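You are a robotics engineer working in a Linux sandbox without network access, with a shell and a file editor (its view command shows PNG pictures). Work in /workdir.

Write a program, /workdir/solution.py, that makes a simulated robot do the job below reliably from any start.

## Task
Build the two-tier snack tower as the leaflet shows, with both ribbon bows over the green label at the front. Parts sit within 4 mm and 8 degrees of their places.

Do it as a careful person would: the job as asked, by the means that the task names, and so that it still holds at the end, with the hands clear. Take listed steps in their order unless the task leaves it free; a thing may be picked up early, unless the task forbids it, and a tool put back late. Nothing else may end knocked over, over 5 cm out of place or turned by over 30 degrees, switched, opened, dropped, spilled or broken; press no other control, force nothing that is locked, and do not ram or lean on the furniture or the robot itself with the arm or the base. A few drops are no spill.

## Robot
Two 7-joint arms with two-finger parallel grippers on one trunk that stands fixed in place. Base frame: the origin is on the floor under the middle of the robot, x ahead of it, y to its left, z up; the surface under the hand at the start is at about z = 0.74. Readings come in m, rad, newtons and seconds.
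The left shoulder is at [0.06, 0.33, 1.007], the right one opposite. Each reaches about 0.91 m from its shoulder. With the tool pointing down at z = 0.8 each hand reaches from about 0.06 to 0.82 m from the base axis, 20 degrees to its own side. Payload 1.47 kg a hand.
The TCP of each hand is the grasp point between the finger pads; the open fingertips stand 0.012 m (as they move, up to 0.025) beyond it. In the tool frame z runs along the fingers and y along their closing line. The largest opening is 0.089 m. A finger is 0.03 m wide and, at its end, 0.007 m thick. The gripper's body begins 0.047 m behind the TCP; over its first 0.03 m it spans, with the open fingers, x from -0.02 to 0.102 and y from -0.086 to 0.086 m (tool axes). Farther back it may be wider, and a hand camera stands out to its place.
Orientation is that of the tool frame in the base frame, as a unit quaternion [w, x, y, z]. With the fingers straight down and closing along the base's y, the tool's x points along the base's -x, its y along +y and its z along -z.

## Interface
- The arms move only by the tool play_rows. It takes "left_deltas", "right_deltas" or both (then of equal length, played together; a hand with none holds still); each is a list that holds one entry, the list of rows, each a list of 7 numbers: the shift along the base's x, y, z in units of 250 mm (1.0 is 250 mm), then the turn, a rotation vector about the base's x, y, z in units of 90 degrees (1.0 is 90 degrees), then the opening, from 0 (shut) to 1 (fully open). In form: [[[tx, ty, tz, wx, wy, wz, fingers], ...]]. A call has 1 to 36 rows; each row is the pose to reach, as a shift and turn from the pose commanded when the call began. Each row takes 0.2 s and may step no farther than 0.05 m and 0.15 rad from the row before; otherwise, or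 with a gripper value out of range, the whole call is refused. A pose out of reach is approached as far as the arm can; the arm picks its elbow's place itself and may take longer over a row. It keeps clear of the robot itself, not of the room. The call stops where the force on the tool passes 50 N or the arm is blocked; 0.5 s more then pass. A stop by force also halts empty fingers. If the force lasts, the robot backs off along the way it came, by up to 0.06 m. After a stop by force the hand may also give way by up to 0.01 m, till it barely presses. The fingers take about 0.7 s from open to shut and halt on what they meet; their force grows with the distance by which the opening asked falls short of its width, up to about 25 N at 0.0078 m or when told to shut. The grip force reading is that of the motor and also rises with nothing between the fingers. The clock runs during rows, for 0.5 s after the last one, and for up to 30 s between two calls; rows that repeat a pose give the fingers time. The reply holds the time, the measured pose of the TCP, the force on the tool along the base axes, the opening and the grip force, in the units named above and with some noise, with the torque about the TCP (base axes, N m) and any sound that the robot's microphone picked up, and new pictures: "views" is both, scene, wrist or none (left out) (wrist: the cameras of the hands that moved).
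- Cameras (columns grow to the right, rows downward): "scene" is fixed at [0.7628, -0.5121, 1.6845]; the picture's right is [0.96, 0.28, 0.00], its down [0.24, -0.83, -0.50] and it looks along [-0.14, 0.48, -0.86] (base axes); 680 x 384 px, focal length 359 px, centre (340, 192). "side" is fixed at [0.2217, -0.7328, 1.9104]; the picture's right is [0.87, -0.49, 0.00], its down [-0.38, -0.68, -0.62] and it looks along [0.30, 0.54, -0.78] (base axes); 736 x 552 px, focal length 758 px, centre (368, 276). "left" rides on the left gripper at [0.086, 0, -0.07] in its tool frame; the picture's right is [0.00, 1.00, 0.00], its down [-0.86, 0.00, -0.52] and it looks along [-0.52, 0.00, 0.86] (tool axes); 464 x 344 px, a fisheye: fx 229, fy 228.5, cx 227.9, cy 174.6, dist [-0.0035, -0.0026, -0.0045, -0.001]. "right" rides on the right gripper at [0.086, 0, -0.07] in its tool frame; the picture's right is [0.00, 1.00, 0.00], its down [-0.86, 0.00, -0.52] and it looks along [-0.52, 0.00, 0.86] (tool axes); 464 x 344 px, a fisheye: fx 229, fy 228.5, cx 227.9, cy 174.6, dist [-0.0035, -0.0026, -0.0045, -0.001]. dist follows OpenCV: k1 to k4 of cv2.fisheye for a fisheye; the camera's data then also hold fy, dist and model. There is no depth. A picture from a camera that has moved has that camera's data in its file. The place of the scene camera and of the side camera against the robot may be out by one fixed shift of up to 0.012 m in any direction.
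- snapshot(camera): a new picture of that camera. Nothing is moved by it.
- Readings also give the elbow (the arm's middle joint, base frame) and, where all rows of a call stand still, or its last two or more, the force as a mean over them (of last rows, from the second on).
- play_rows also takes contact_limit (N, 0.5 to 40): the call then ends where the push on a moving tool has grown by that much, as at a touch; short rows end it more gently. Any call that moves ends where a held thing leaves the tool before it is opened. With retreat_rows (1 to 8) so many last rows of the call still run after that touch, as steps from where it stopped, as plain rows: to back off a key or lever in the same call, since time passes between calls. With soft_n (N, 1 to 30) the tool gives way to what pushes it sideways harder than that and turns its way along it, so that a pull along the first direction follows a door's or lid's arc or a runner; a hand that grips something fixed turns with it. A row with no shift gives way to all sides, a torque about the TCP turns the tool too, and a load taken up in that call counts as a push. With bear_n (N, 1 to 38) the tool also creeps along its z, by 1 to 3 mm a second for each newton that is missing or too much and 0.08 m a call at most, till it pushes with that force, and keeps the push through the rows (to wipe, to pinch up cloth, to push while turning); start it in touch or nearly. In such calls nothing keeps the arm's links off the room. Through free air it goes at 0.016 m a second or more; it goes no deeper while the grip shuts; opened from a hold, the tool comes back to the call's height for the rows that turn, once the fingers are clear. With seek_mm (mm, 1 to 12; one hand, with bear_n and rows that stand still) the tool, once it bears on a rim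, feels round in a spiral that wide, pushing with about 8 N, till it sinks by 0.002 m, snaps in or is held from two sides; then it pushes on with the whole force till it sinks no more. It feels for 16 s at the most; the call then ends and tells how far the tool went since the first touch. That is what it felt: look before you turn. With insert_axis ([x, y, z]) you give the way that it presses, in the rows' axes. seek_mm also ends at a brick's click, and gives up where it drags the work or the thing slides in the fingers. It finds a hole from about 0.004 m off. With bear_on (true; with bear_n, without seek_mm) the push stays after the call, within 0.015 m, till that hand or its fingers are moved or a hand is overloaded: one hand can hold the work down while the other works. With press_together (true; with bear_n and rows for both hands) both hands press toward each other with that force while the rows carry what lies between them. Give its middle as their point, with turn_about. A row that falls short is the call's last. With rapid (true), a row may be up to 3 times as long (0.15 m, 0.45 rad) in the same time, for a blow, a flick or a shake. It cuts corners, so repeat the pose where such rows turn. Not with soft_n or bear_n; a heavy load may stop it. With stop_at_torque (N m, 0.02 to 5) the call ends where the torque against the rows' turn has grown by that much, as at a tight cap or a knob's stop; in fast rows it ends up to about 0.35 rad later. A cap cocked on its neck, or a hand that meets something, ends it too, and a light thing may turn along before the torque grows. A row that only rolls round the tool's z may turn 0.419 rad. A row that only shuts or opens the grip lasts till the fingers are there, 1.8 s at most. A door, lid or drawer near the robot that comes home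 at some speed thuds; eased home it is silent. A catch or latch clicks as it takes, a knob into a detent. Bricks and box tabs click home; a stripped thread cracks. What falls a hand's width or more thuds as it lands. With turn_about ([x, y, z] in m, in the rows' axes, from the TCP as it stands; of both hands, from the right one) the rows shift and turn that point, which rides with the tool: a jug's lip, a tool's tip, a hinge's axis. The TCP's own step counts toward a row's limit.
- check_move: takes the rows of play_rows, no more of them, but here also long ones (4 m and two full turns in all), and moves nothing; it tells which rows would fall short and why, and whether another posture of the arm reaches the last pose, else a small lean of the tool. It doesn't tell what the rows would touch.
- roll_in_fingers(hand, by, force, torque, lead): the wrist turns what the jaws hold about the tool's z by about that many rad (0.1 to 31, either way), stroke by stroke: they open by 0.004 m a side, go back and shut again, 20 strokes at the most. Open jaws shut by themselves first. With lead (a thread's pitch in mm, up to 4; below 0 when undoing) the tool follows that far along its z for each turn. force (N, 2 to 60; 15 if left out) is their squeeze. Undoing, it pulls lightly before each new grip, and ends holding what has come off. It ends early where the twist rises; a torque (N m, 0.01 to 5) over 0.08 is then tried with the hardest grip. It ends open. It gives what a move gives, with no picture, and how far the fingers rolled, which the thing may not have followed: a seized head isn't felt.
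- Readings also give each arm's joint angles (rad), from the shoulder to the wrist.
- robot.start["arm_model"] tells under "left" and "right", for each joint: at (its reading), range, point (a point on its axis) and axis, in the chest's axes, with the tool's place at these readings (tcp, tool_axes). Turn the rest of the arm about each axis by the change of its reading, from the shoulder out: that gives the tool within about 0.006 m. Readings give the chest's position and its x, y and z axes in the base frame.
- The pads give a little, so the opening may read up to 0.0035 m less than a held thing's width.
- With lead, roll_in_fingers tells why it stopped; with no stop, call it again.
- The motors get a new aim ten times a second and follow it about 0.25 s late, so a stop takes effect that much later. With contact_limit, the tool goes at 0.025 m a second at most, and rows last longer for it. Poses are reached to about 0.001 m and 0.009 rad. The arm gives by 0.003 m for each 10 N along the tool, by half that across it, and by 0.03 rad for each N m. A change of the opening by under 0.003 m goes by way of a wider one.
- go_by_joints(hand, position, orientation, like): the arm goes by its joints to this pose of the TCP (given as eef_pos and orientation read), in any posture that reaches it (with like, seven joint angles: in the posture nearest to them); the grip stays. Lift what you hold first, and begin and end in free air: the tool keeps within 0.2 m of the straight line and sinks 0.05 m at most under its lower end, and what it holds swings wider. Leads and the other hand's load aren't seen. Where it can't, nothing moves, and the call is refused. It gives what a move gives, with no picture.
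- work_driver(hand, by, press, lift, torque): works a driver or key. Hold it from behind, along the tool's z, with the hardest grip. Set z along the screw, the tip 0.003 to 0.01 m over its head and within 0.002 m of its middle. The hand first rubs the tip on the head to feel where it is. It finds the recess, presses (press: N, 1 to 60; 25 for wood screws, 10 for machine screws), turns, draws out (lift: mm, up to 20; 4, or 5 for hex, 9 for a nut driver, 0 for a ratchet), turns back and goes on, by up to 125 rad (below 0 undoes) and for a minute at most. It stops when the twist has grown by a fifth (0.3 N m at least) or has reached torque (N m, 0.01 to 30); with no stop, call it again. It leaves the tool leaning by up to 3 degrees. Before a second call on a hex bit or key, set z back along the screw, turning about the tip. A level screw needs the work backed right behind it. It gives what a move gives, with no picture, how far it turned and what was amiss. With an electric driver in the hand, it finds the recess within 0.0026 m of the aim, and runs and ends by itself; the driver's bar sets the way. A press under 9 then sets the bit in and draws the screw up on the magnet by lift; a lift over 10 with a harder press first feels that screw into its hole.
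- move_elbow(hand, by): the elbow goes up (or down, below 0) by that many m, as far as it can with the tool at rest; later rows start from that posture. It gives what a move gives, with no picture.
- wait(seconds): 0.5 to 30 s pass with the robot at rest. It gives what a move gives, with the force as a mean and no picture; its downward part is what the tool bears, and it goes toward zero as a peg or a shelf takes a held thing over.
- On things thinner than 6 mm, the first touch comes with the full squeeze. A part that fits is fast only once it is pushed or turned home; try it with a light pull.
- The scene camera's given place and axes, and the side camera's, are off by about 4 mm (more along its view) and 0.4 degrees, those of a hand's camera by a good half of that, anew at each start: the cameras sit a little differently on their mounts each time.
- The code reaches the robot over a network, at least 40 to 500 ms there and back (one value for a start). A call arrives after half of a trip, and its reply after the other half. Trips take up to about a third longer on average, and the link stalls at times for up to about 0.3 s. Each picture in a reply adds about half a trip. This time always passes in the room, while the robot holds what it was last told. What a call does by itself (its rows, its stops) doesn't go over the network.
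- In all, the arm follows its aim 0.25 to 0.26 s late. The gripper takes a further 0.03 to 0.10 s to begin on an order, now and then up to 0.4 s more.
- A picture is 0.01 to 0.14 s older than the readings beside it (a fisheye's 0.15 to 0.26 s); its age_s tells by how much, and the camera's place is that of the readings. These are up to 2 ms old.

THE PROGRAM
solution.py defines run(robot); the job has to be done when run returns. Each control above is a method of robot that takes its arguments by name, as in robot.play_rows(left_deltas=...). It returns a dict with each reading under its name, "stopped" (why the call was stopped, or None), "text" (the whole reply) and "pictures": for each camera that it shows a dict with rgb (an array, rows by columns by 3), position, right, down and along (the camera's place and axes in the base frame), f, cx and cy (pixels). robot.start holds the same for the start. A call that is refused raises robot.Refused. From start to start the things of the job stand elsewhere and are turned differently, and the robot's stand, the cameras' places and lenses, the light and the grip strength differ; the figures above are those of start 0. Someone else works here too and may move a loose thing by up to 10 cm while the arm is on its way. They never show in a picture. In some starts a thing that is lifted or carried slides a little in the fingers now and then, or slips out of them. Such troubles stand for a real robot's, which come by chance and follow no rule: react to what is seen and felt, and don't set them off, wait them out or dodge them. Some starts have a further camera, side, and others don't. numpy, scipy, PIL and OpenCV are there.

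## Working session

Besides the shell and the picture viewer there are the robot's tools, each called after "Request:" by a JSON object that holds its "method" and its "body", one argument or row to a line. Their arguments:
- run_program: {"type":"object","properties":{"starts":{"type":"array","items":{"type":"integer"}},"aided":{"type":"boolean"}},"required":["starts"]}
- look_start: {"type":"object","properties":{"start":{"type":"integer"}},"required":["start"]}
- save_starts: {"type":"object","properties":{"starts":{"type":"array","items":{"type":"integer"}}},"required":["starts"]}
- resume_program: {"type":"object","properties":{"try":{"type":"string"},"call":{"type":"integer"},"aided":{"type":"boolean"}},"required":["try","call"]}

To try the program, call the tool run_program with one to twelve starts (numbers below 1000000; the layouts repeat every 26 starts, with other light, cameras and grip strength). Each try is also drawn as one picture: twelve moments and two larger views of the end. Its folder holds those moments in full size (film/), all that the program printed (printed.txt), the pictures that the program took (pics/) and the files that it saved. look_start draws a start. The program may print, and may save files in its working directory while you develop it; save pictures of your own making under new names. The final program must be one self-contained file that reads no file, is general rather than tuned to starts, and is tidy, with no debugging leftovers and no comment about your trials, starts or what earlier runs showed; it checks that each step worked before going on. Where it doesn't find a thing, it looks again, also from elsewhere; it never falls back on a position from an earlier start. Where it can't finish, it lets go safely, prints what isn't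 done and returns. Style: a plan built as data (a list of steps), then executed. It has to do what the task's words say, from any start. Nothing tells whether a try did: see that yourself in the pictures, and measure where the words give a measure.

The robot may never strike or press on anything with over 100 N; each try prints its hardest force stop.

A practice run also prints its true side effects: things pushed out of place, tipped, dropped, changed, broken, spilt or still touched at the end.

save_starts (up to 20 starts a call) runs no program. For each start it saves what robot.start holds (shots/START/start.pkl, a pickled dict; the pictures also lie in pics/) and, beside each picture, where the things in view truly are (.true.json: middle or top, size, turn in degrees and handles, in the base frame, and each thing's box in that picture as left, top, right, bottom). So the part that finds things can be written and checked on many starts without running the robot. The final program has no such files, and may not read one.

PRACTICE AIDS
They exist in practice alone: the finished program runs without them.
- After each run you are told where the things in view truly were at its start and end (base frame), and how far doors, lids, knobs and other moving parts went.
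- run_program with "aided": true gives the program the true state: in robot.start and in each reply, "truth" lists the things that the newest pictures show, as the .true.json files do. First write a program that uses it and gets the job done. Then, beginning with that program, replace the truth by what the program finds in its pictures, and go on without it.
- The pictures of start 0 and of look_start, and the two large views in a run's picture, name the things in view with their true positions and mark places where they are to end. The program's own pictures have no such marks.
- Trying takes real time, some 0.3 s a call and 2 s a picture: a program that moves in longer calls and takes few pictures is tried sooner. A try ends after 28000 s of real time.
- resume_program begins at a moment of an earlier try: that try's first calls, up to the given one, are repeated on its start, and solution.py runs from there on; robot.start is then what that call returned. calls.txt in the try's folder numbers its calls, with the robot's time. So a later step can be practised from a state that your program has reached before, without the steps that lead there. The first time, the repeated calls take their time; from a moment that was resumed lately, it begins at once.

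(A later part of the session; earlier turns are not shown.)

```bash
mkdir -p /workdir/dev; cd /workdir/dev; cat > camlib.py <<'E'
import numpy as np, json, cv2
def load(path):
    c=json.load(open(path.replace('.png','.json')))
    for k in('position','right','down','along'): c[k]=np.array(c[k])
    c['rgb']=cv2.imread(path)[:,:,::-1].copy()
    return c
def proj(c,P):
    P=np.asarray(P,float); d=P-c['position']
    x,y,z=d@c['right'],d@c['down'],d@c['along']
    if c.get('model')=='fisheye':
        r=np.hypot(x,y)+1e-12; t=np.arctan2(r,z); k=c['dist']; t2=t*t
        td=t*(1+t2*(k[0]+t2*(k[1]+t2*(k[2]+t2*k[3]))))
        return np.stack([c['cx']+c['f']*td*x/r,c['cy']+c['fy']*td*y/r],-1)
    return np.stack([c['cx']+c['f']*x/z,c['cy']+c['f']*y/z],-1)
def ray(c,uv):
    uv=np.asarray(uv,float)
    x=(uv[...,0]-c['cx'])/c['f']; y=(uv[...,1]-c['cy'])/c.get('fy',c['f'])
    if c.get('model')=='fisheye':
        td=np.hypot(x,y)+1e-12; t=td.copy(); k=c['dist']
        for _ in range(8):
            t2=t*t; t=td/(1+t2*(k[0]+t2*(k[1]+t2*(k[2]+t2*k[3]))))
        s=np.sin(t)/td; x,y,z=x*s,y*s,np.cos(t)
    else: z=np.ones_like(x)
    d=x[...,None]*c['right']+y[...,None]*c['down']+z[...,None]*c['along']
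    return d/np.linalg.norm(d,axis=-1,keepdims=True)
def onz(c,uv,z):
    d=ray(c,uv); return c['position']+d*((z-c['position'][2])/d[...,2])[...,None]
def tri(obs):
    A=np.zeros((3,3));b=np.zeros(3)
    for c,uv in obs:
        d=ray(c,uv); M=np.eye(3)-np.outer(d,d); A+=M; b+=M@c['position']
    return np.linalg.solve(A,b)
def warp(c,origin,ex,ey,w,h,res):
    u,v=np.meshgrid(np.arange(w)*res,np.arange(h)*res)
    P=np.asarray(origin)+u[...,None]*np.asarray(ex)+v[...,None]*np.asarray(ey)
    m=proj(c,P).astype(np.float32)
    return cv2.remap(c['rgb'],m[...,0],m[...,1],cv2.INTER_CUBIC)
def save(p,rgb): cv2.imwrite(p,np.ascontiguousarray(rgb[:,:,::-1]))
E
python3 -c "
from camlib import *
a=load('../shots/0/pics/000_side.png'); b=load('../shots/0/pics/000_scene.png')
print(tri([(a,(457.3,94)),(b,(483,107))]),tri([(a,(602.7,238.3)),(b,(466,262))]),onz(a,np.array([505,364.3]),.74),onz(a,np.array([386.7,216]),.74))
print('topper block',onz(a,np.array([240+860/3,80+1070/3]),.775))
print('wall',onz(a,np.array([[362,72],[735,490.]]),.74),'near',onz(a,np.array([[46,176]]),.74))
"
cat > /workdir/dev/base.py <<'E'
import numpy as np, pickle, math
from scipy.spatial.transform import Rotation as Rot
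def quatR(q): return Rot.from_quat([q[1],q[2],q[3],q[0]]).as_matrix()
DOWN=np.array([[-1.,0,0],[0,1,0],[0,0,-1]])
def Rz(a): return Rot.from_rotvec([0,0,a]).as_matrix()
def Ry(a): return Rot.from_rotvec([0,a,0]).as_matrix()
def Rx(a): return Rot.from_rotvec([a,0,0]).as_matrix()
class Bot:
    def __init__(s,robot):
        s.r=robot; s.last=robot.start; s.open={'left':1.,'right':1.}; s.n=0
    def pose(s,h): return np.array(s.last[h+'_eef_pos']),quatR(s.last[h+'_orientation'])
    def move(s,h,p=None,R=None,g=None,step=0.04,rstep=0.13,hold=0,**kw):
        p0,R0=s.pose(h)
        p=p0 if p is None else np.array(p,float); R=R0 if R is None else R
        if g is not None: s.open[h]=g
        rv=Rot.from_matrix(R@R0.T).as_rotvec()
        n=max(1,math.ceil(np.linalg.norm(p-p0)/step),math.ceil(np.linalg.norm(rv)/rstep))
        rows=[[*((p-p0)*min(i,n)/n/.25),*(rv*min(i,n)/n/(np.pi/2)),s.open[h]] for i in range(1,n+1+hold)]
        s.last=s.r.play_rows(**{h+'_deltas':[[list(map(float,r)) for r in rows]]},**kw)
        p1,R1=s.pose(h)
        print('move',h,p.round(4),'err',(p1-p).round(4),round(np.degrees(Rot.from_matrix(R@R1.T).magnitude()),2),s.last['stopped'],'F',s.last[h+'_force'],'w',s.last[h+'_gripper_width'],'t',s.last['clock'])
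        return s.last
    def snap(s,c,name):
        r=s.r.snapshot(camera=c); pickle.dump(r['pictures'][c],open(name+'.pkl','wb')); return r
E
cat base.py > ../solution.py; cat >> ../solution.py <<'E'
def run(robot):
    b=Bot(robot)
    def look(h,cam,yaw,pitch,name):
        R=Rz(np.radians(yaw))@Ry(-np.radians(pitch))@DOWN
        p=np.array(cam)-R@np.array([.086,0,-.07])
        r=b.move(h,p,R,hold=1); r=b.snap(h,name); return r
    b.move('left',[.35,.45,1.05])
    for i,y in enumerate([-.09,-.03,.03]):
        r=look('right',[.70,y,1.01],0,25,f'leaf{i}')
    print(r['text'])
    look('right',[.72,-.09,1.05],0,35,'leaf3')
    look('right',[.69,-.07,.96],0,25,'leaf4')
    b.move('right',[.45,-.3,1.05],DOWN)
    look('left',[.70,.12,1.01],0,25,'leaf5')
    look('left',[.73,.12,1.05],0,35,'leaf6')
    b.move('left',[.35,.45,1.05],DOWN)
    look('right',[.47,0.008,.97],0,0,'base0')
    look('right',[.56,0.008,.97],0,-25,'base1')
    look('right',[.32,0.008,.90],0,15,'base2')
    b.move('right',[.45,-.1,1.0],DOWN)
    look('right',[.62,-.2,.98],0,-5,'tier0')
    look('right',[.48,-.34,.92],0,0,'hoop0')
    look('right',[.56,-.34,.96],0,-25,'hoop1')
    look('right',[.58,-.37,.88],0,15,'top0')
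    b.move('right',[.45,-.3,1.0],DOWN)
E
```

```text
[0.93170627 0.19570287 1.01230034] [ 0.936167   -0.21776607  1.00542014] [ 0.79294169 -0.21811659  0.74      ] [0.78970462 0.20219839 0.74      ]
topper block [ 0.72554242 -0.36420924  0.775     ]
wall [[ 0.98292579  0.65920542  0.74      ]
 [ 0.97745128 -0.59270593  0.74      ]] near [[0.19452327 0.67285797 0.74      ]]
```

```bash
cd /workdir; sed -i "s/\[.58,-.37,.88\]/[.55,-.37,.89]/" solution.py
```

```text
(no output)
```

Request:
{"method": "run_program", "body": {
  "starts": [0]
}}

```text
start 0: the program ran to its end; ended at 45 s after 33 calls; force stops 0; side effects: none; picture: runs/004_start0/film.png
truly, at the start (base frame, m): tower base middle [0.564, 0.008, 0.765], turned -90.0 degrees; pandan wafer pack middle [0.772, 0.279, 0.795], turned -174.0 degrees; chocolate wafer pack middle [0.459, 0.226, 0.795], turned -43.0 degrees; pandan wafer pack middle [0.539, 0.165, 0.795], turned -174.0 degrees; chocolate wafer pack middle [0.729, 0.337, 0.795], turned -132.0 degrees; pandan wafer pack middle [0.75, -0.05, 0.795], turned -63.0 degrees; chocolate wafer pack middle [0.601, 0.326, 0.795], turned 176.0 degrees; pandan wafer pack middle [0.488, 0.314, 0.795], turned 128.0 degrees; chocolate wafer pack middle [0.844, 0.248, 0.786], turned 34.0 degrees; toffee bar middle [0.571, 0.268, 0.784], turned 11.0 degrees; toffee bar middle [0.411, 0.42, 0.775], turned -76.0 degrees; toffee bar middle [0.334, 0.076, 0.775], turned 148.0 degrees; toffee bar middle [0.665, 0.161, 0.784], turned 156.0 degrees; card column middle [0.504, -0.159, 0.796], turned 47.0 degrees; upper tier middle [0.69, -0.2, 0.799], turned -90.0 degrees; large ribbon hoop middle [0.58, -0.34, 0.762], turned -90.0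 degrees
truly, at the end (base frame, m): tower base middle [0.564, 0.008, 0.765], turned -90.0 degrees; pandan wafer pack middle [0.772, 0.279, 0.795], turned -174.0 degrees; chocolate wafer pack middle [0.459, 0.226, 0.795], turned -43.0 degrees; pandan wafer pack middle [0.539, 0.165, 0.795], turned -174.0 degrees; chocolate wafer pack middle [0.729, 0.337, 0.795], turned -132.0 degrees; pandan wafer pack middle [0.75, -0.05, 0.795], turned -63.0 degrees; chocolate wafer pack middle [0.601, 0.326, 0.795], turned 176.0 degrees; pandan wafer pack middle [0.488, 0.314, 0.795], turned 128.0 degrees; chocolate wafer pack middle [0.844, 0.248, 0.786], turned 34.0 degrees; toffee bar middle [0.571, 0.268, 0.784], turned 11.0 degrees; toffee bar middle [0.411, 0.42, 0.775], turned -76.0 degrees; toffee bar middle [0.334, 0.076, 0.775], turned 148.0 degrees; toffee bar middle [0.665, 0.161, 0.784], turned 156.0 degrees; card column middle [0.504, -0.159, 0.796], turned 47.0 degrees; upper tier middle [0.69, -0.2, 0.799], turned -90.0 degrees; large ribbon hoop middle [0.58, -0.34, 0.762], turned -90.0 degrees
move left [0.35 0.45 1.05] err [ 0.0106 -0.0189 -0.0015] 0.62 stopped in row 6 (left hand): the arm was blocked; the commanded pose is now the measured one F [-0.5, 0.6, -0.1] w 0.0887 t 1.9
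move right [ 0.8075 -0.09    0.9829] err [ 0.0005 -0.0013 -0.0007] 0.12 None F [0.3, 0.2, 0.1] w 0.0886 t 5.9
move right [ 0.8075 -0.03    0.9829] err [-0.0017 -0.0301  0.0011] 0.13 None F [0.0, 0.4, 0.3] w 0.0886 t 8.1
move right [0.8075 0.03   0.9829] err [-0.0032 -0.0864  0.0002] 0.13 None F [-0.4, 0.2, 0.3] w 0.0886 t 9.0
taken
move right [ 0.8306 -0.09    1.042 ] err [ 0.0019 -0.0011 -0.0008] 0.37 None F [1.2, 0.0, 1.1] w 0.0886 t 10.4
move right [ 0.7975 -0.07    0.9329] err [-0.0009  0.0019  0.0027] 0.51 None F [-0.8, 0.0, -0.4] w 0.0886 t 12.1
move right [ 0.45 -0.3   1.05] err [0.0013 0.0018 0.0003] 0.34 None F [0.2, 0.3, 0.1] w 0.0886 t 15.8
move left [0.8075 0.12   0.9829] err [ 0.0015 -0.0007  0.0011] 0.17 None F [0.3, -1.0, 0.3] w 0.0887 t 19.6
move left [0.8406 0.12   1.042 ] err [-0.0018 -0.0011 -0.0029] 0.37 None F [-0.8, 1.3, 0.4] w 0.0887 t 21.0
move left [0.35 0.45 1.05] err [ 0.0664 -0.0472 -0.0011] 5.86 stopped in row 15 (left hand): the arm was blocked; the commanded pose is now the measured one F [-0.3, 0.0, 0.3] w 0.0887 t 24.7
move right [0.556 0.008 0.9  ] err [0.0018 0.0012 0.001 ] 0.16 None F [-0.6, -0.1, 0.7] w 0.0886 t 27.4
move right [0.6084 0.008  0.8702] err [-0.0107 -0.0001  0.0051] 4.72 None F [-0.9, 0.4, 0.0] w 0.0886 t 29.1
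move right [0.4212 0.008  0.8546] err [-0.0002 -0.0017  0.0007] 0.29 None F [-0.1, 0.5, -0.3] w 0.0886 t 31.4
move right [ 0.45 -0.1   1.  ] err [ 0.0001  0.0023 -0.0017] 0.34 None F [0.2, -0.3, -0.3] w 0.0886 t 33.2
move right [ 0.6996 -0.2     0.9028] err [-0.0008 -0.0022  0.0005] 0.27 None F [0.0, 0.4, 0.0] w 0.0886 t 35.8
move right [ 0.566 -0.34   0.85 ] err [ 0.0019 -0.0005  0.0024] 0.38 None F [0.4, -0.2, 0.9] w 0.0886 t 37.7
move right [ 0.6084 -0.34    0.8602] err [-0.0016  0.0016 -0.0011] 0.21 None F [0.2, -0.1, -0.9] w 0.0886 t 40.2
move right [ 0.6512 -0.37    0.8446] err [ 0.0007  0.0005 -0.0011] 0.42 None F [-0.7, 0.8, 0.3] w 0.0886 t 42.5
move right [ 0.45 -0.3   1.  ] err [ 0.0005 -0.0009  0.0024] 0.36 None F [-0.5, 0.4, 0.2] w 0.0886 t 45.0
```

```bash
cd /workdir; ls runs/004_start0 runs/004_start0/pics | head -70 | tr '\n' ' '; cd dev; cat > /tmp/v.py <<'E'
import sys; sys.path.insert(0,'/workdir/dev')
from camlib import *
import pickle
D='/workdir/runs/004_start0/'
L=lambda n: pickle.load(open(D+n+'.pkl','rb'))
o=np.array([.934,.203,1.01]); ey=np.array([.791-.934,0,.74-1.01]); ey/=np.linalg.norm(ey)
ims=[warp(L(n),o,[0,-1,0],ey,1400,1040,.0003) for n in['leaf0','leaf5']]
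im=np.hstack([ims[1][:,:640],ims[0][:,640:]])
save('/tmp/a.png',im)
E
python3 /tmp/v.py
```

```text
runs/004_start0: base0.pkl base1.pkl base2.pkl calls.txt film film.png hoop0.pkl hoop1.pkl leaf0.pkl leaf1.pkl leaf2.pkl leaf3.pkl leaf4.pkl leaf5.pkl leaf6.pkl pics printed.txt solution.py tier0.pkl top0.pkl  runs/004_start0/pics: 000_left.json 000_left.png 000_right.json 000_right.png 000_scene.json 000_scene.png 000_side.json 000_side.png 004_right.json 004_right.png 006_right.json 006_right.png 008_right.json 008_right.png 010_right.json 010_right.png 013_right.json 013_right.png 017_left.json 017_left.png 019_left.json 019_left.png 023_right.json 023_right.png 025_right.json 025_right.png 028_right.json 028_right.png 031_right.json 031_right.png 034_right.json 034_right.png 036_right.json 036_right.png 038_right.json 038_right.png 
```

View /tmp/a.png

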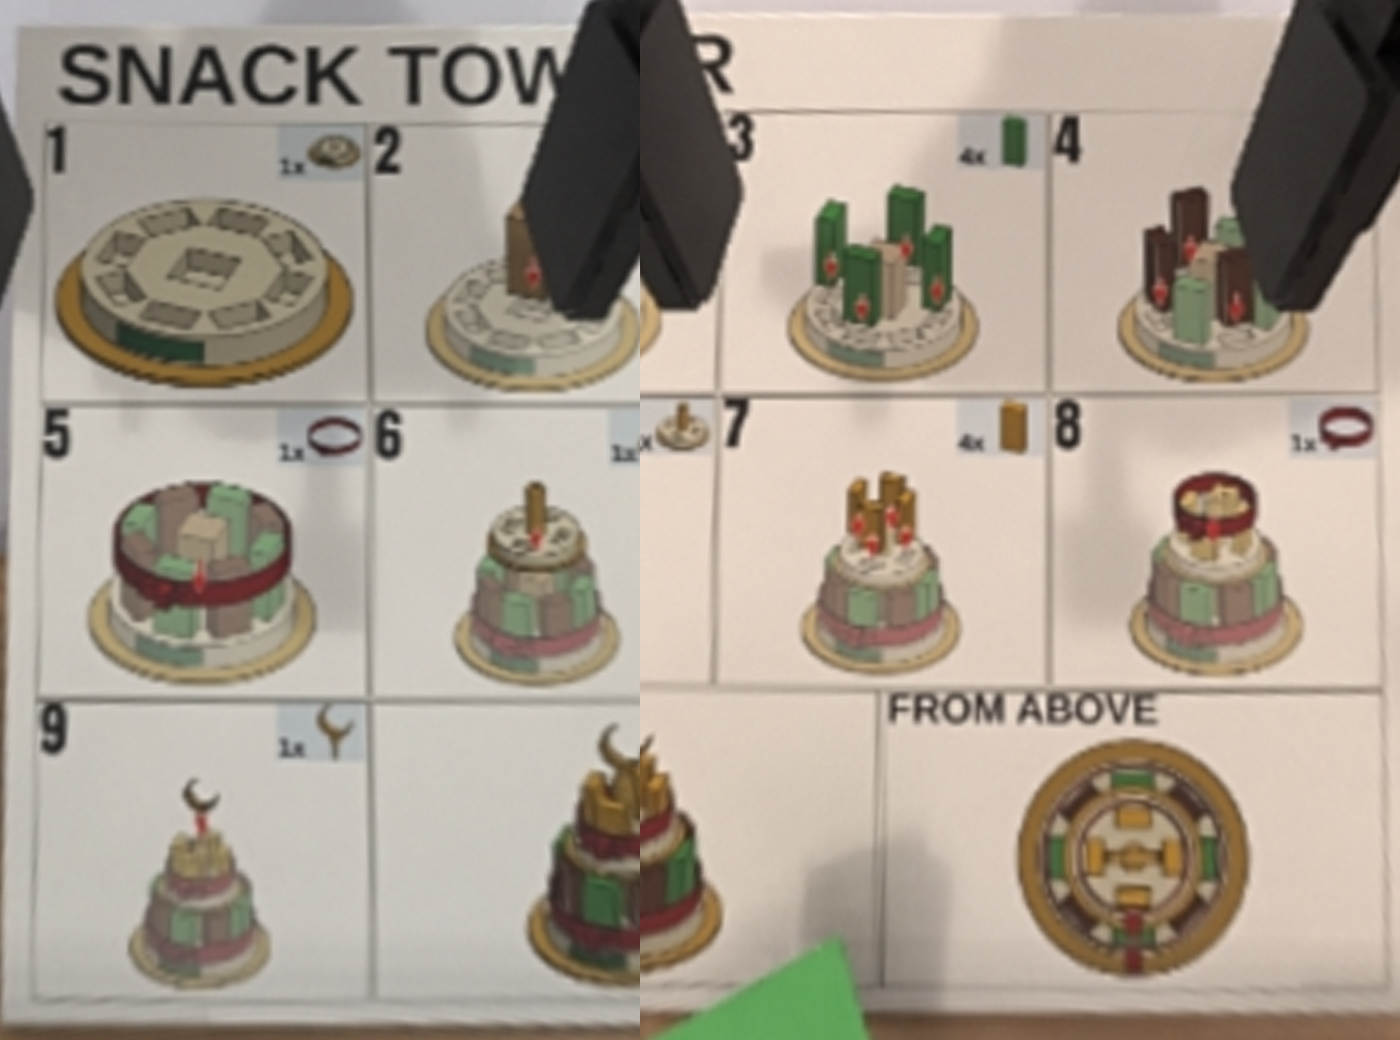

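```bash
cd /workdir/dev; cat > /tmp/v.py <<'E'
import sys; sys.path.insert(0,'/workdir/dev')
from camlib import *
import pickle
D='/workdir/runs/004_start0/'
L=lambda n: pickle.load(open(D+n+'.pkl','rb'))
ims=[cv2.resize(L(n)['rgb'],None,fx=1.6,fy=1.6,interpolation=cv2.INTER_CUBIC) for n in['base1','base2','tier0','hoop0','hoop1','top0']]
save('/tmp/a.png',np.vstack([np.hstack(ims[i:i+2]) for i in(0,2,4)]))
E
python3 /tmp/v.py
```

```text
(no output)
```

View /tmp/a.png

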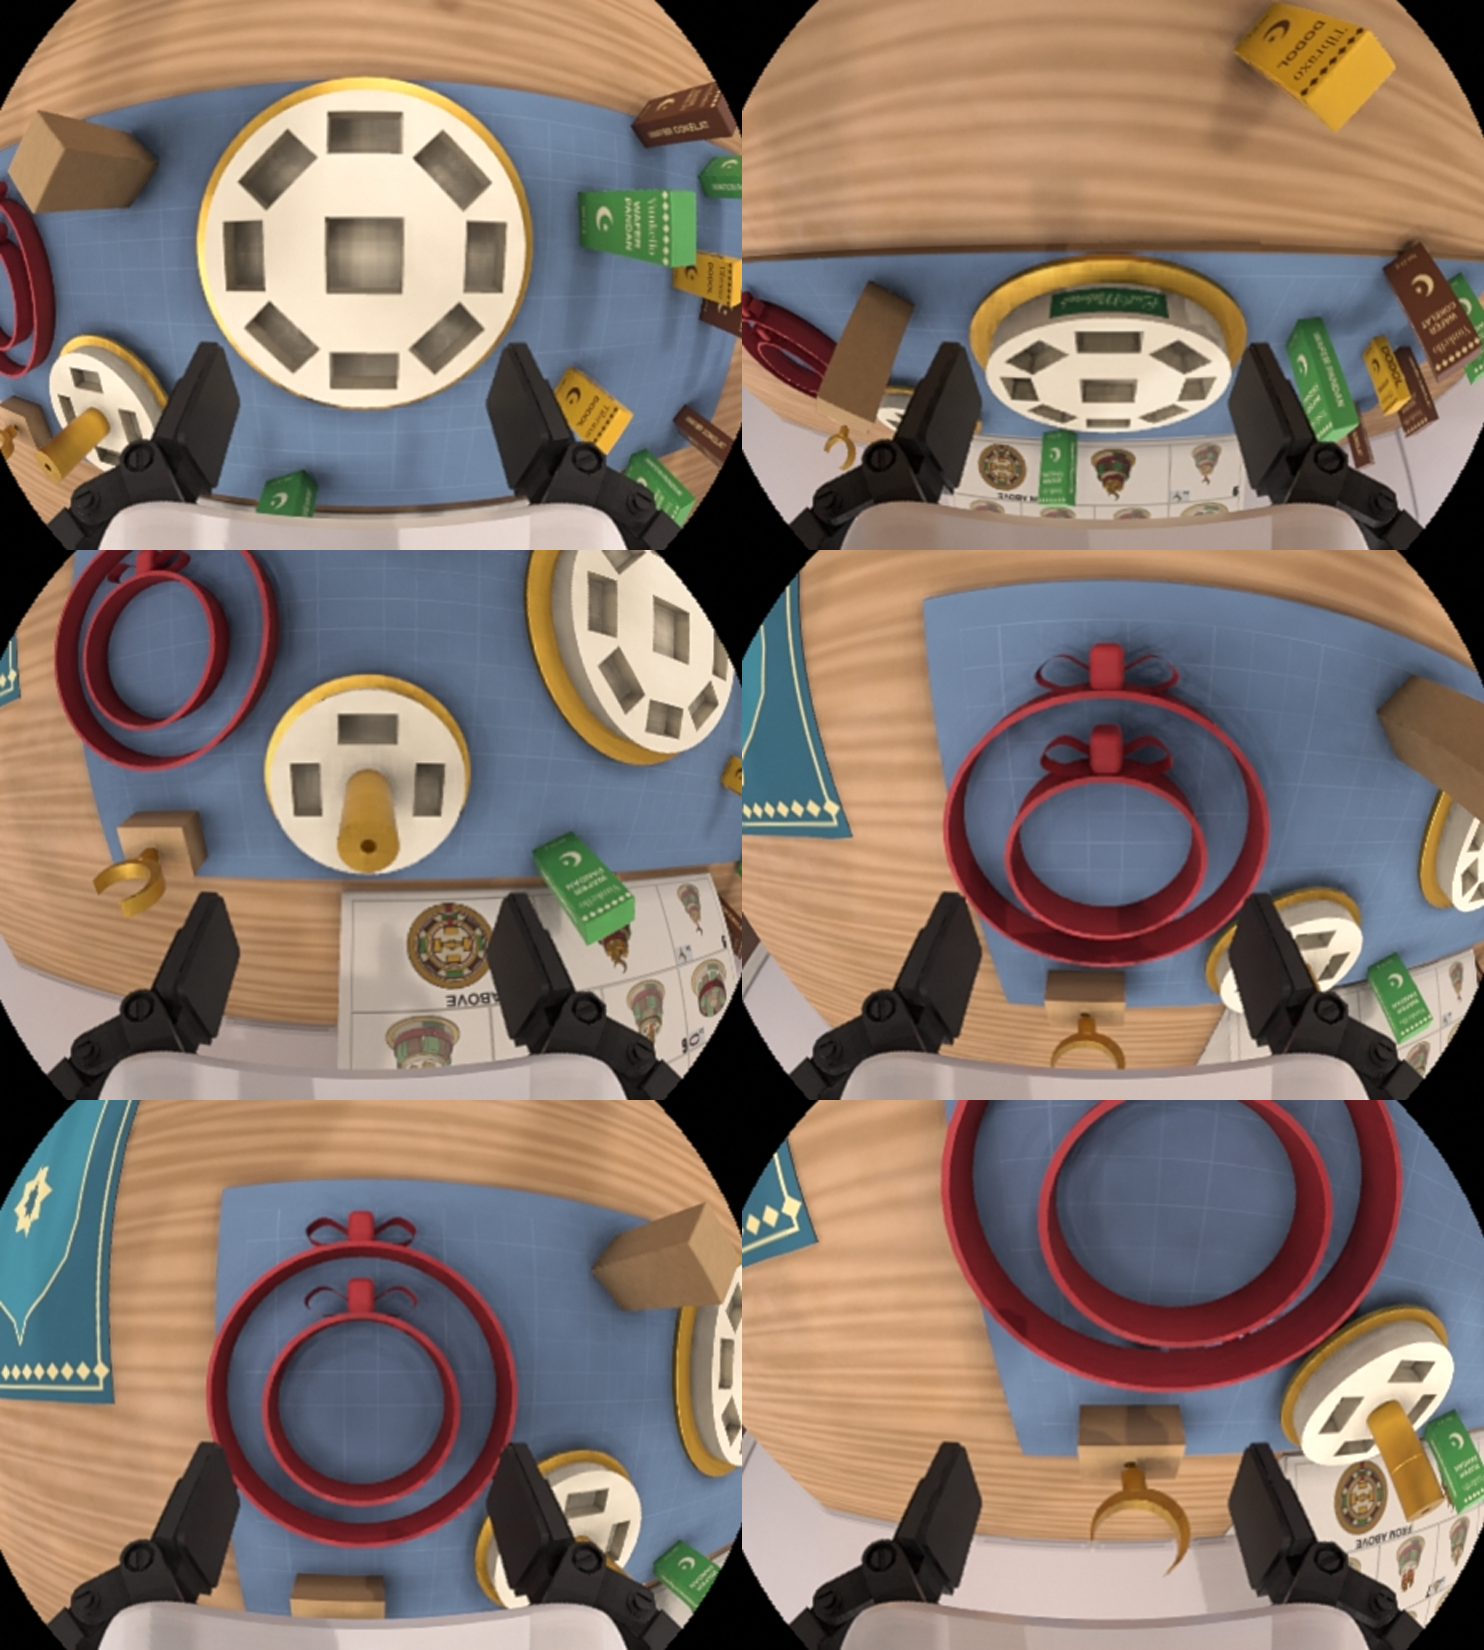

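```bash
cd /workdir/dev; cat > /tmp/v.py <<'E'
import sys; sys.path.insert(0,'/workdir/dev')
from camlib import *
import pickle
D='/workdir/runs/004_start0/'
L=lambda n: pickle.load(open(D+n+'.pkl','rb'))
def top(n,c,z,half=.12,res=.0004):
    N=int(2*half/res)
    im=warp(L(n),[c[0]-half,c[1]-half,z],[0,1,0],[1,0,0],N,N,res).copy()
    for k in range(0,N,int(.02/res)):
        im[k,::4]=(0,255,255); im[::4,k]=(0,255,255)
    return im
ims=[top('base1',(.564,.008),.781),top('hoop1',(.58,-.34),.775),top('tier0',(.69,-.2),.777),top('hoop0',(.58,-.34),.775)]
save('/tmp/a.png',np.vstack([np.hstack(ims[i:i+2]) for i in(0,2)]))
# pocket measures
for n,c,zs in(('base1',(.564,.008),[.781]),('base0',(.564,.008),[.781]),('tier0',(.69,-.2),[.771,.775,.779])):
  for z in zs:
    res=.0002;half=.12;N=1200
    im=warp(L(n),[c[0]-half,c[1]-half,z],[0,1,0],[1,0,0],N,N,res).astype(float)
    m=(im[...,2]>165)&(im[...,0]>190)
    cs,h=cv2.findContours(m.astype(np.uint8),cv2.RETR_CCOMP,cv2.CHAIN_APPROX_NONE)
    print(n,z)
    for k in cs:
        if cv2.contourArea(k)>5000:
            (x,y),(w,hh),a=cv2.minAreaRect(k); print('  ',round((y*res-half)*1e3,1),round((x*res-half)*1e3,1),round(w*res*1e3,1),round(hh*res*1e3,1),round(a,1))
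E
python3 /tmp/v.py
```

```text
base1 0.781
   0.9 -0.7 178.7 179.4 42.6
   66.6 -1.0 40.4 24.4 0.0
   47.6 45.7 24.7 40.4 45.7
   47.2 -47.6 40.2 24.2 45.3
   1.1 65.2 24.8 40.6 -0.0
   0.3 -66.6 24.6 40.0 0.5
   0.7 -0.7 42.3 42.1 0.3
   -45.5 46.2 39.9 24.2 45.0
   -46.0 -47.1 24.3 40.6 45.0
   -65.0 -0.5 40.1 23.9 0.3
base0 0.781
   1.7 -1.4 179.4 178.8 90.0
   66.8 -2.1 40.0 23.4 0.6
   48.0 44.7 23.9 39.6 45.6
   47.4 -48.1 40.0 23.9 45.6
   1.4 64.3 24.1 39.9 0.6
   0.6 -67.2 24.2 39.9 0.5
   1.0 -1.6 41.8 41.8 0.3
   -45.1 45.3 40.1 24.1 45.5
   -45.7 -47.7 24.0 40.2 45.0
   -64.5 -1.1 39.9 24.1 0.5
tier0 0.771
   110.2 14.0 21.5 50.9 85.6
   32.8 32.2 36.0 82.6 50.9
   -4.2 -11.2 92.5 120.6 41.7
   4.8 -38.2 20.4 36.3 0.7
tier0 0.775
   107.1 13.5 48.6 25.4 -0.0
   30.8 31.7 35.2 81.0 50.8
   -5.5 -11.0 90.8 118.3 41.8
   3.3 -37.5 20.1 35.6 0.8
tier0 0.779
   105.5 13.2 28.6 47.6 90.0
   28.8 31.0 34.5 79.5 50.9
   -6.8 -10.8 89.1 115.9 41.7
   1.9 -36.8 19.6 34.9 0.8
```

View /tmp/a.png

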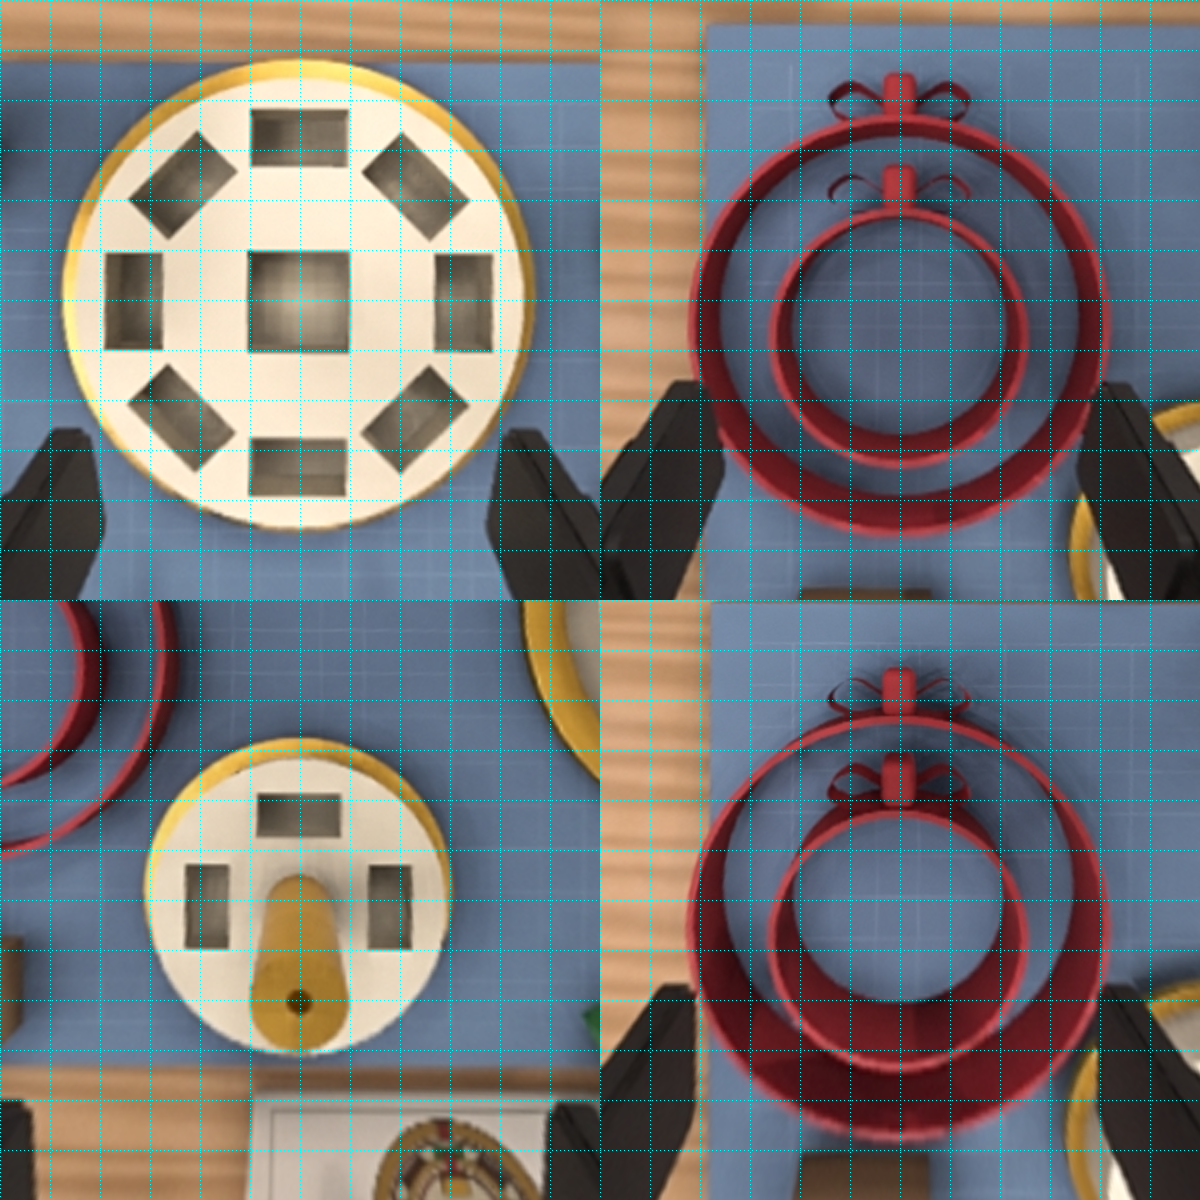

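```bash
cd /workdir; head -c 1500 runs/004_start0/calls.txt; ls runs/004_start0/film; python3 - <<'E'
import pickle,numpy as np
np.set_printoptions(precision=4,suppress=True,linewidth=150)
from scipy.spatial.transform import Rotation as Rot
for s in (0,5,9):
  st=pickle.load(open(f'/workdir/shots/{s}/start.pkl','rb'))
  for h in('left','right'):
    m=st['arm_model'][h]
    P=np.array(m['point']);A=np.array(m['axis']);A/=np.linalg.norm(A,axis=1)[:,None];t=np.array(m['tcp']);T=np.array(m['tool_axes']).T
    for i in range(7):
        R=Rot.from_rotvec(-A[i]*m['at'][i]).as_matrix(); c=P[i].copy()
        P[i+1:]=(P[i+1:]-c)@R.T+c; A[i+1:]=A[i+1:]@R.T; t=R@(t-c)+c; T=R@T
    print(s,h,np.round(m['at'],2),st[h+'_elbow'])
    if s==0: print(np.hstack([P,A])); print(t,T.T)
E
```

```text
1 1.9 s play_rows
2 5.9 s play_rows
3 6.0 s snapshot
4 8.1 s play_rows
5 8.2 s snapshot
6 9.0 s play_rows
7 9.1 s snapshot
8 10.4 s play_rows
9 10.5 s snapshot
10 12.1 s play_rows
11 12.2 s snapshot
12 15.8 s play_rows
13 19.6 s play_rows
14 19.7 s snapshot
15 21.0 s play_rows
16 21.1 s snapshot
17 24.7 s play_rows
18 27.4 s play_rows
19 27.5 s snapshot
20 29.1 s play_rows
21 29.3 s snapshot
22 31.4 s play_rows
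23 31.6 s snapshot
24 33.2 s play_rows
25 35.8 s play_rows
26 35.9 s snapshot
27 37.7 s play_rows
28 37.8 s snapshot
29 40.2 s play_rows
30 40.3 s snapshot
31 42.5 s play_rows
32 42.6 s snapshot
33 45.0 s play_rows
00_0s.png
01_6s.png
02_6s.png
03_12s.png
04_20s.png
05_25s.png
06_25s.png
07_31s.png
08_38s.png
09_45s.png
10_45s.png
11_45s.png
0 left [ 1.66 -0.81 -1.08  2.05 -0.7   1.55 -2.38] [0.1273, 0.5194, 1.2267]
[[ 0.06    0.33    0.      0.      0.     -1.    ]
 [ 0.06    0.33    0.      0.      1.      0.    ]
 [ 0.06    0.33    0.293  -0.0001 -0.     -1.    ]
 [ 0.1125  0.33    0.2929  0.      1.     -0.    ]
 [ 0.035   0.33    0.6354 -0.      0.0001 -1.    ]
 [ 0.035   0.33    0.6354 -0.      1.      0.0001]
 [-0.0411  0.33    0.7324 -0.0001  0.0001 -1.    ]]
[-0.0411  0.33    0.8822] [[-1.     -0.0001  0.0001]
 [ 0.0001 -1.     -0.0001]
 [ 0.0001 -0.0001  1.    ]]
0 right [ 0.76 -0.3  -0.12  2.02 -0.04  1.42 -2.49] [0.0371, -0.3601, 1.3041]
[[ 0.06   -0.33    0.      0.      0.      1.    ]
 [ 0.06   -0.33    0.     -0.0001  1.      0.    ]
 [ 0.06   -0.33    0.293   0.      0.0001  1.    ]
 [ 0.1125 -0.33    0.293  -0.      1.     -0.    ]
 [ 0.035  -0.33    0.6355  0.0001 -0.      1.    ]
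 [ 0.035  -0.33    0.6355 -0.0002  1.     -0.    ]
 [-0.041  -0.33    0.7325 -0.     -0.      1.    ]]
[-0.041  -0.33    0.8823] [[-1.     -0.0001 -0.    ]
 [ 0.0001 -1.     -0.    ]
 [-0.     -0.      1.    ]]
5 left [-0.79 -0.66 -0.22  2.47 -0.14  1.32  2.21] [-0.046, 0.2404, 1.2735]
5 right [ 0.44  0.06  0.19  1.83 -0.01  1.25 -2.5 ] [0.1174, -0.29, 1.2957]
9 left [-0.81 -0.64 -0.06  2.32 -0.04  1.46  2.28] [-0.0352, 0.2377, 1.272]
9 right [ 1.43 -0.34 -0.86  2.08 -0.27  1.3  -2.47] [0.0904, -0.3986, 1.293]
```

View /workdir/runs/004_start0/film.png

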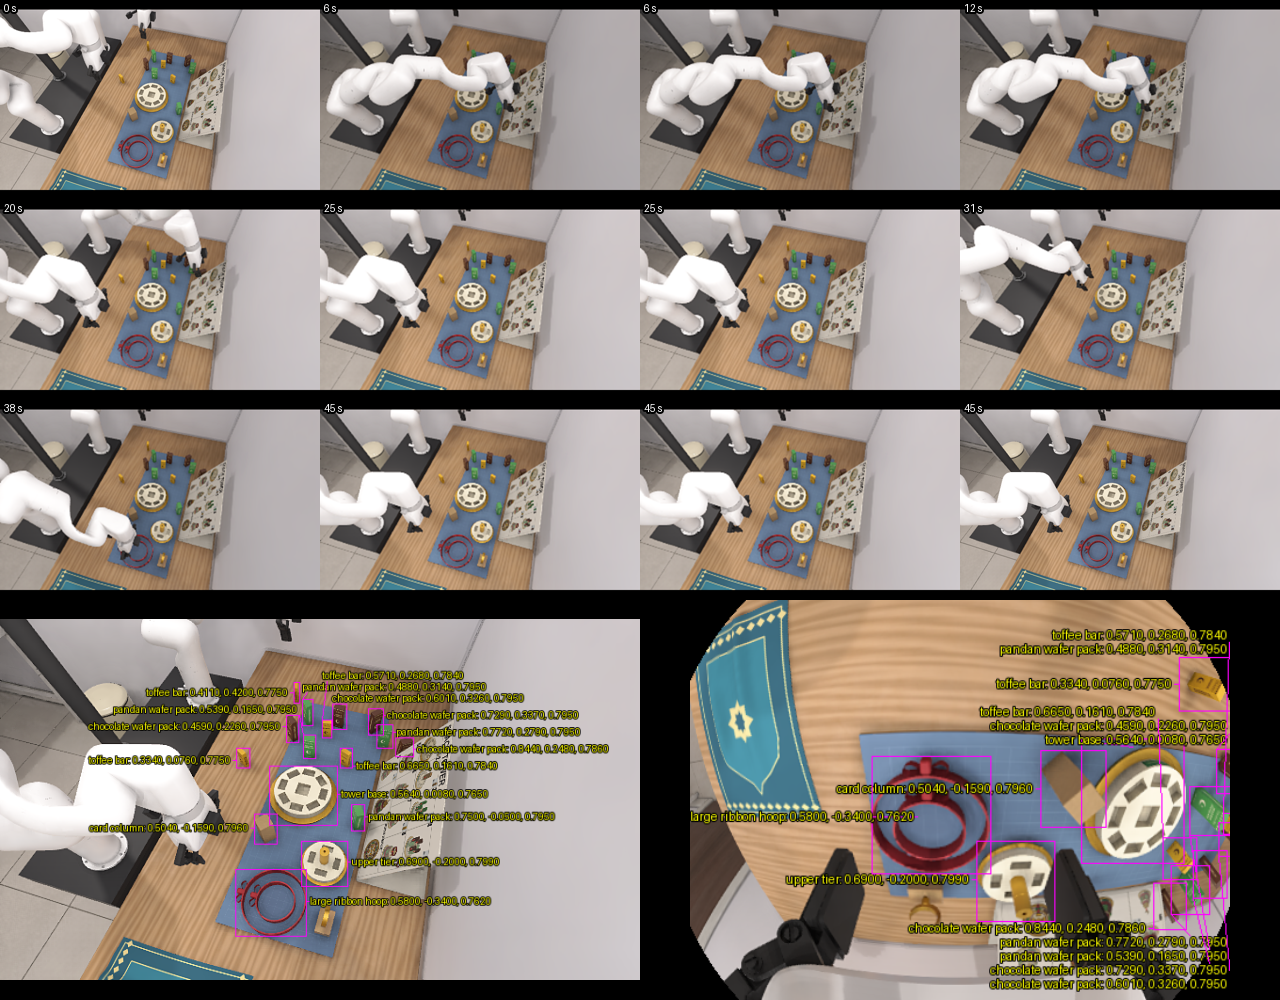

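```bash
cd /workdir/dev; cat > base.py <<'E'
import numpy as np, pickle, math, time
from scipy.spatial.transform import Rotation as Rot
np.set_printoptions(precision=4,suppress=True,linewidth=170)
def quatR(q): return Rot.from_quat([q[1],q[2],q[3],q[0]]).as_matrix()
def Rquat(R):
    q=Rot.from_matrix(R).as_quat(); return [float(q[3]),float(q[0]),float(q[1]),float(q[2])]
DOWN=np.array([[-1.,0,0],[0,1,0],[0,0,-1]])
OUT=np.array([[1.,0,0],[0,-1,0],[0,0,-1]])
def Rz(a): return Rot.from_rotvec([0,0,np.radians(a)]).as_matrix()
def Ry(a): return Rot.from_rotvec([0,np.radians(a),0]).as_matrix()
def Rx(a): return Rot.from_rotvec([np.radians(a),0,0]).as_matrix()
class Bot:
    def __init__(s,robot):
        s.r=robot; s.last=robot.start; s.open={'left':1.,'right':1.}; s.log=[]; s.cmd={h:s.pose(h) for h in s.open}
    def call(s,name,**kw):
        t=time.time(); s.last=getattr(s.r,name)(**kw)
        s.log.append((name,kw,{k:v for k,v in s.last.items() if k!='pictures'},time.time()-t)); pickle.dump(s.log,open('log.pkl','wb')); return s.last
    def pose(s,h): return np.array(s.last[h+'_eef_pos']),quatR(s.last[h+'_orientation'])
    def rep(s,tag,h):
        p,R=s.cmd[h]; p1,R1=s.pose(h)
        print(tag,h[0],p.round(4),'err',((p1-p)*1e3).round(1),np.degrees(Rot.from_matrix(R1@R.T).as_rotvec()).round(2),(s.last['stopped'] or '')[:70],'F',s.last[h+'_force'],'w',s.last[h+'_gripper_width'],'q',np.round(s.last[h+'_joint angles'],2),'t',s.last['clock'])
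    def move(s,h,p=None,R=None,g=None,step=0.04,rstep=0.13,hold=0,quiet=False,**kw):
        p0,R0=s.cmd[h]
        p=p0 if p is None else np.array(p,float); R=R0 if R is None else R
        if g is not None: s.open[h]=g
        rv=Rot.from_matrix(R@R0.T).as_rotvec()
        n=max(1,math.ceil(np.linalg.norm(p-p0)/step),math.ceil(np.linalg.norm(rv)/rstep))
        rows=[[*((p-p0)*min(i,n)/n/.25),*(rv*min(i,n)/n/(np.pi/2)),s.open[h]] for i in range(1,n+1+hold)]
        s.call('play_rows',**{h+'_deltas':[[list(map(float,r)) for r in rows]]},**kw)
        s.cmd[h]=(p,R)
        if not quiet: s.rep('move',h)
        if s.last['stopped']: s.cmd[h]=s.pose(h)
        return s.last
    def joints(s,h,p,R,like=None):
        s.call('go_by_joints',hand=h,position=list(map(float,p)),orientation=Rquat(R),**({'like':like} if like else {}))
        s.cmd[h]=(np.array(p,float),R); s.rep('joints',h)
    def snap(s,c,name):
        r=s.r.snapshot(camera=c); p=dict(r['pictures'][c]); p['state']={k:v for k,v in s.last.items() if k!='pictures'}; pickle.dump(p,open(name+'.pkl','wb')); return r
E
cat base.py > ../solution.py; cat >> ../solution.py <<'E'
def run(robot):
    b=Bot(robot)
    b.joints('left',[.45,.3,1.0],OUT,[0,0,0,1.8,0,1.3,0]); print(b.last['text'])
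    b.joints('right',[.45,-.3,1.0],OUT,[0,0,0,1.8,0,1.3,0])
    for p,R in(([.6,.45,.95],OUT),([.7,.3,.9],OUT),([.6,.0,.92],Rz(-90)@OUT),([.45,.1,.92],Rz(60)@OUT),([.8,.3,.92],Ry(-40)@OUT),([.4,.1,.95],Rz(-90)@Ry(-45)@OUT),([.4,.1,.95],Rz(-90)@Ry(45)@OUT),([.45,.3,1.0],OUT),([.55,.1,.95],OUT)):
        b.move('left',p,R)
    for i in range(3):
        b.call('wait',seconds=.5); b.rep('wait','left')
    for d in ([.0005,0,0],[.0005,0,0],[.0005,0,0],[-.001,0,0],[-.001,0,0],[0,.001,0],[0,.001,0],[0,-.001,0],[0,-.001,0],[0,0,-.002],[0,0,-.02],[0,0,0],[0,0,0]):
        b.move('left',b.cmd['left'][0]+d)
    b.move('left',[.55,.1,.92],step=.005); b.move('left',[.55,.1,.90],contact_limit=3)
    print(b.last['text'])
    r=robot.check_move(left_deltas=[[[2.,0,0,0,0,0,1.]]]); print(r)
    # photograph the right gripper
    b.move('left',[.45,.3,1.05],OUT)
    b.move('right',[.42,-.1,.98],OUT)
    b.move('left',[.42,.13,1.04],Rz(-90)@Ry(-90)@OUT@np.eye(3))
    b.snap('left','g0')
    for i,(yaw,g) in enumerate(((90,1.),(90,.6),(90,.35),(90,0.),(0,0.),(-90,.35),(45,.35))):
        b.move('right',None,Rz(yaw)@OUT,g=g,hold=5); b.snap('left',f'g{i+1}'); b.snap('right',f'own{i+1}')
E
```

```text
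(no output)
```

Request:
{"method": "run_program", "body": {
  "starts": [1]
}}

```text
start 1: the program ran to its end; ended at 104 s after 55 calls; force stops 0; side effects: none; picture: runs/005_start1/film.png
truly, at the start (base frame, m): tower base middle [0.663, 0.056, 0.765], turned 178.0 degrees; pandan wafer pack middle [0.8, 0.368, 0.786], turned 56.0 degrees; chocolate wafer pack middle [0.681, 0.351, 0.795], turned 39.0 degrees; pandan wafer pack middle [0.482, 0.516, 0.786], turned -61.0 degrees; chocolate wafer pack middle [0.576, 0.414, 0.795], turned -31.0 degrees; pandan wafer pack middle [0.457, 0.411, 0.795], turned 116.0 degrees; chocolate wafer pack middle [0.617, 0.2, 0.795], turned 15.0 degrees; pandan wafer pack middle [0.739, 0.359, 0.795], turned 27.0 degrees; chocolate wafer pack middle [0.719, 0.502, 0.786], turned -38.0 degrees; toffee bar middle [0.467, 0.359, 0.784], turned -130.0 degrees; toffee bar middle [0.505, 0.42, 0.784], turned -55.0 degrees; toffee bar middle [0.503, 0.117, 0.784], turned 22.0 degrees; toffee bar middle [0.478, 0.048, 0.784], turned -57.0 degrees; card column middle [0.498, -0.122, 0.796], turned 28.0 degrees; upper tier middle [0.69, -0.15, 0.799], turned -90.0 degrees; large ribbon hoop middle [0.581, -0.29, 0.762], turned -90.0 degrees
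truly, at the end (base frame, m): tower base middle [0.663, 0.056, 0.765], turned 178.0 degrees; pandan wafer pack middle [0.8, 0.368, 0.786], turned 56.0 degrees; chocolate wafer pack middle [0.681, 0.351, 0.795], turned 39.0 degrees; pandan wafer pack middle [0.482, 0.516, 0.786], turned -61.0 degrees; chocolate wafer pack middle [0.576, 0.414, 0.795], turned -31.0 degrees; pandan wafer pack middle [0.457, 0.411, 0.795], turned 116.0 degrees; chocolate wafer pack middle [0.617, 0.2, 0.795], turned 15.0 degrees; pandan wafer pack middle [0.739, 0.359, 0.795], turned 27.0 degrees; chocolate wafer pack middle [0.719, 0.502, 0.786], turned -38.0 degrees; toffee bar middle [0.467, 0.359, 0.784], turned -130.0 degrees; toffee bar middle [0.505, 0.42, 0.784], turned -55.0 degrees; toffee bar middle [0.503, 0.117, 0.784], turned 22.0 degrees; toffee bar middle [0.478, 0.048, 0.784], turned -57.0 degrees; card column middle [0.498, -0.122, 0.796], turned 28.0 degrees; upper tier middle [0.69, -0.15, 0.799], turned -90.0 degrees; large ribbon hoop middle [0.581, -0.29, 0.762], turned -90.0 degrees
3, -0.1, -0.1]
left_torque: [0.01, 0.02, 0.0]
left_gripper_width: 0.0889
left_grip_force: 0.1
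left_joint angles: [-0.469, 0.543, 1.073, 1.831, -0.534, 1.094, 0.799]
left_elbow: [0.2348, 0.3691, 1.2447]
right_eef_pos: [0.45, -0.3, 0.9998]
right_orientation: [0.0, 1.0, 0.0, 0.0]
right_force: [-0.2, -0.9, 0.3]
right_torque: [0.0, -0.01, -0.01]
right_gripper_width: 0.0888
right_grip_force: 0.0
right_joint angles: [0.079, -0.283, -0.002, 2.238, 0.0, 1.187, 0.079]
right_elbow: [0.0253, -0.3326, 1.3031]
left joints allow a turn about the tool's z of: [4.189, -2.443]
chest position: [0.0001, 0.0002, 1.0069]
chest axes: [[1.0, 0.0, 0.0], [0.0, 1.0, 0.0], [0.0, 0.0, 1.0]]
{'stopped': None, 'text': 'left hand would fall short: row 1 (row 1: the arm is stretched; short by 0.32 m and 0.0 rad; no clear posture reaches the last pose from here)', 'left hand would fall short': 'row 1 (row 1: the arm is stretched; short by 0.32 m and 0.0 rad; no clear posture reaches the last pose from here)', 'pictures': {}}
move l [0.45 0.3  1.05] err [-1.  -0.5  0.3] [-0.23 -0.23 -0.11]  F [0.1, -0.1, 0.7] w 0.0889 q [-1.84  0.61  2.21  2.09 -0.48  1.46  0.52] t 63.4
move r [ 0.42 -0.1   0.98] err [ 2.4  0.8 -0.3] [-0.11 -0.11 -0.11]  F [-0.3, 0.9, 0.9] w 0.0888 q [ 0.26 -0.14  0.3   2.15  0.04  1.13  0.53] t 65.5
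move l [0.42 0.13 1.04] err [ 0.5  0.  -0.6] [-0.34  0.   -0.11]  F [-0.8, 0.2, 0.2] w 0.0889 q [-1.59  1.92  1.6   2.6  -0.58  0.66 -1.06] t 69.7
move r [ 0.42 -0.1   0.98] err [-0.2  0.  -0.5] [ 0.08 -0.08  0.  ]  F [-0.4, -1.4, 1.3] w 0.0888 q [ 0.37 -0.15  0.19  2.17  0.03  1.12 -1.03] t 74.8
move r [ 0.42 -0.1   0.98] err [-0.2  0.  -0.5] [ 0.08 -0.08  0.  ]  F [0.2, 0.8, 0.2] w 0.053 q [ 0.37 -0.15  0.19  2.17  0.03  1.12 -1.03] t 78.2
move r [ 0.42 -0.1   0.98] err [-0.2  0.  -0.4] [ 0.08 -0.08  0.  ]  F [-0.4, 0.6, 0.9] w 0.031 q [ 0.37 -0.15  0.19  2.17  0.03  1.12 -1.03] t 81.6
move r [ 0.42 -0.1   0.98] err [-0.2  0.  -0.4] [ 0.08 -0.08  0.  ]  F [-0.4, -0.1, -0.1] w 0.0002 q [ 0.37 -0.15  0.19  2.17  0.03  1.12 -1.03] t 85.0
move r [ 0.42 -0.1   0.98] err [ 0.1 -0.5 -0.2] [0.11 0.   0.  ]  F [-0.5, -0.1, -0.1] w 0.0002 q [ 0.26 -0.16  0.3   2.17  0.05  1.12  0.53] t 90.5
move r [ 0.42 -0.1   0.98] err [ 0.   0.1 -0.3] [ 0.   -0.16 -0.08]  F [0.7, 0.4, 0.5] w 0.031 q [ 0.14 -0.16  0.41  2.17  0.07  1.12  2.08] t 96.0
move r [ 0.42 -0.1   0.98] err [-0.1  0.2  0.1] [ 0.    0.   -0.08]  F [-0.3, -0.4, -0.1] w 0.031 q [ 0.31 -0.15  0.25  2.16  0.04  1.13 -0.25] t 102.7
```

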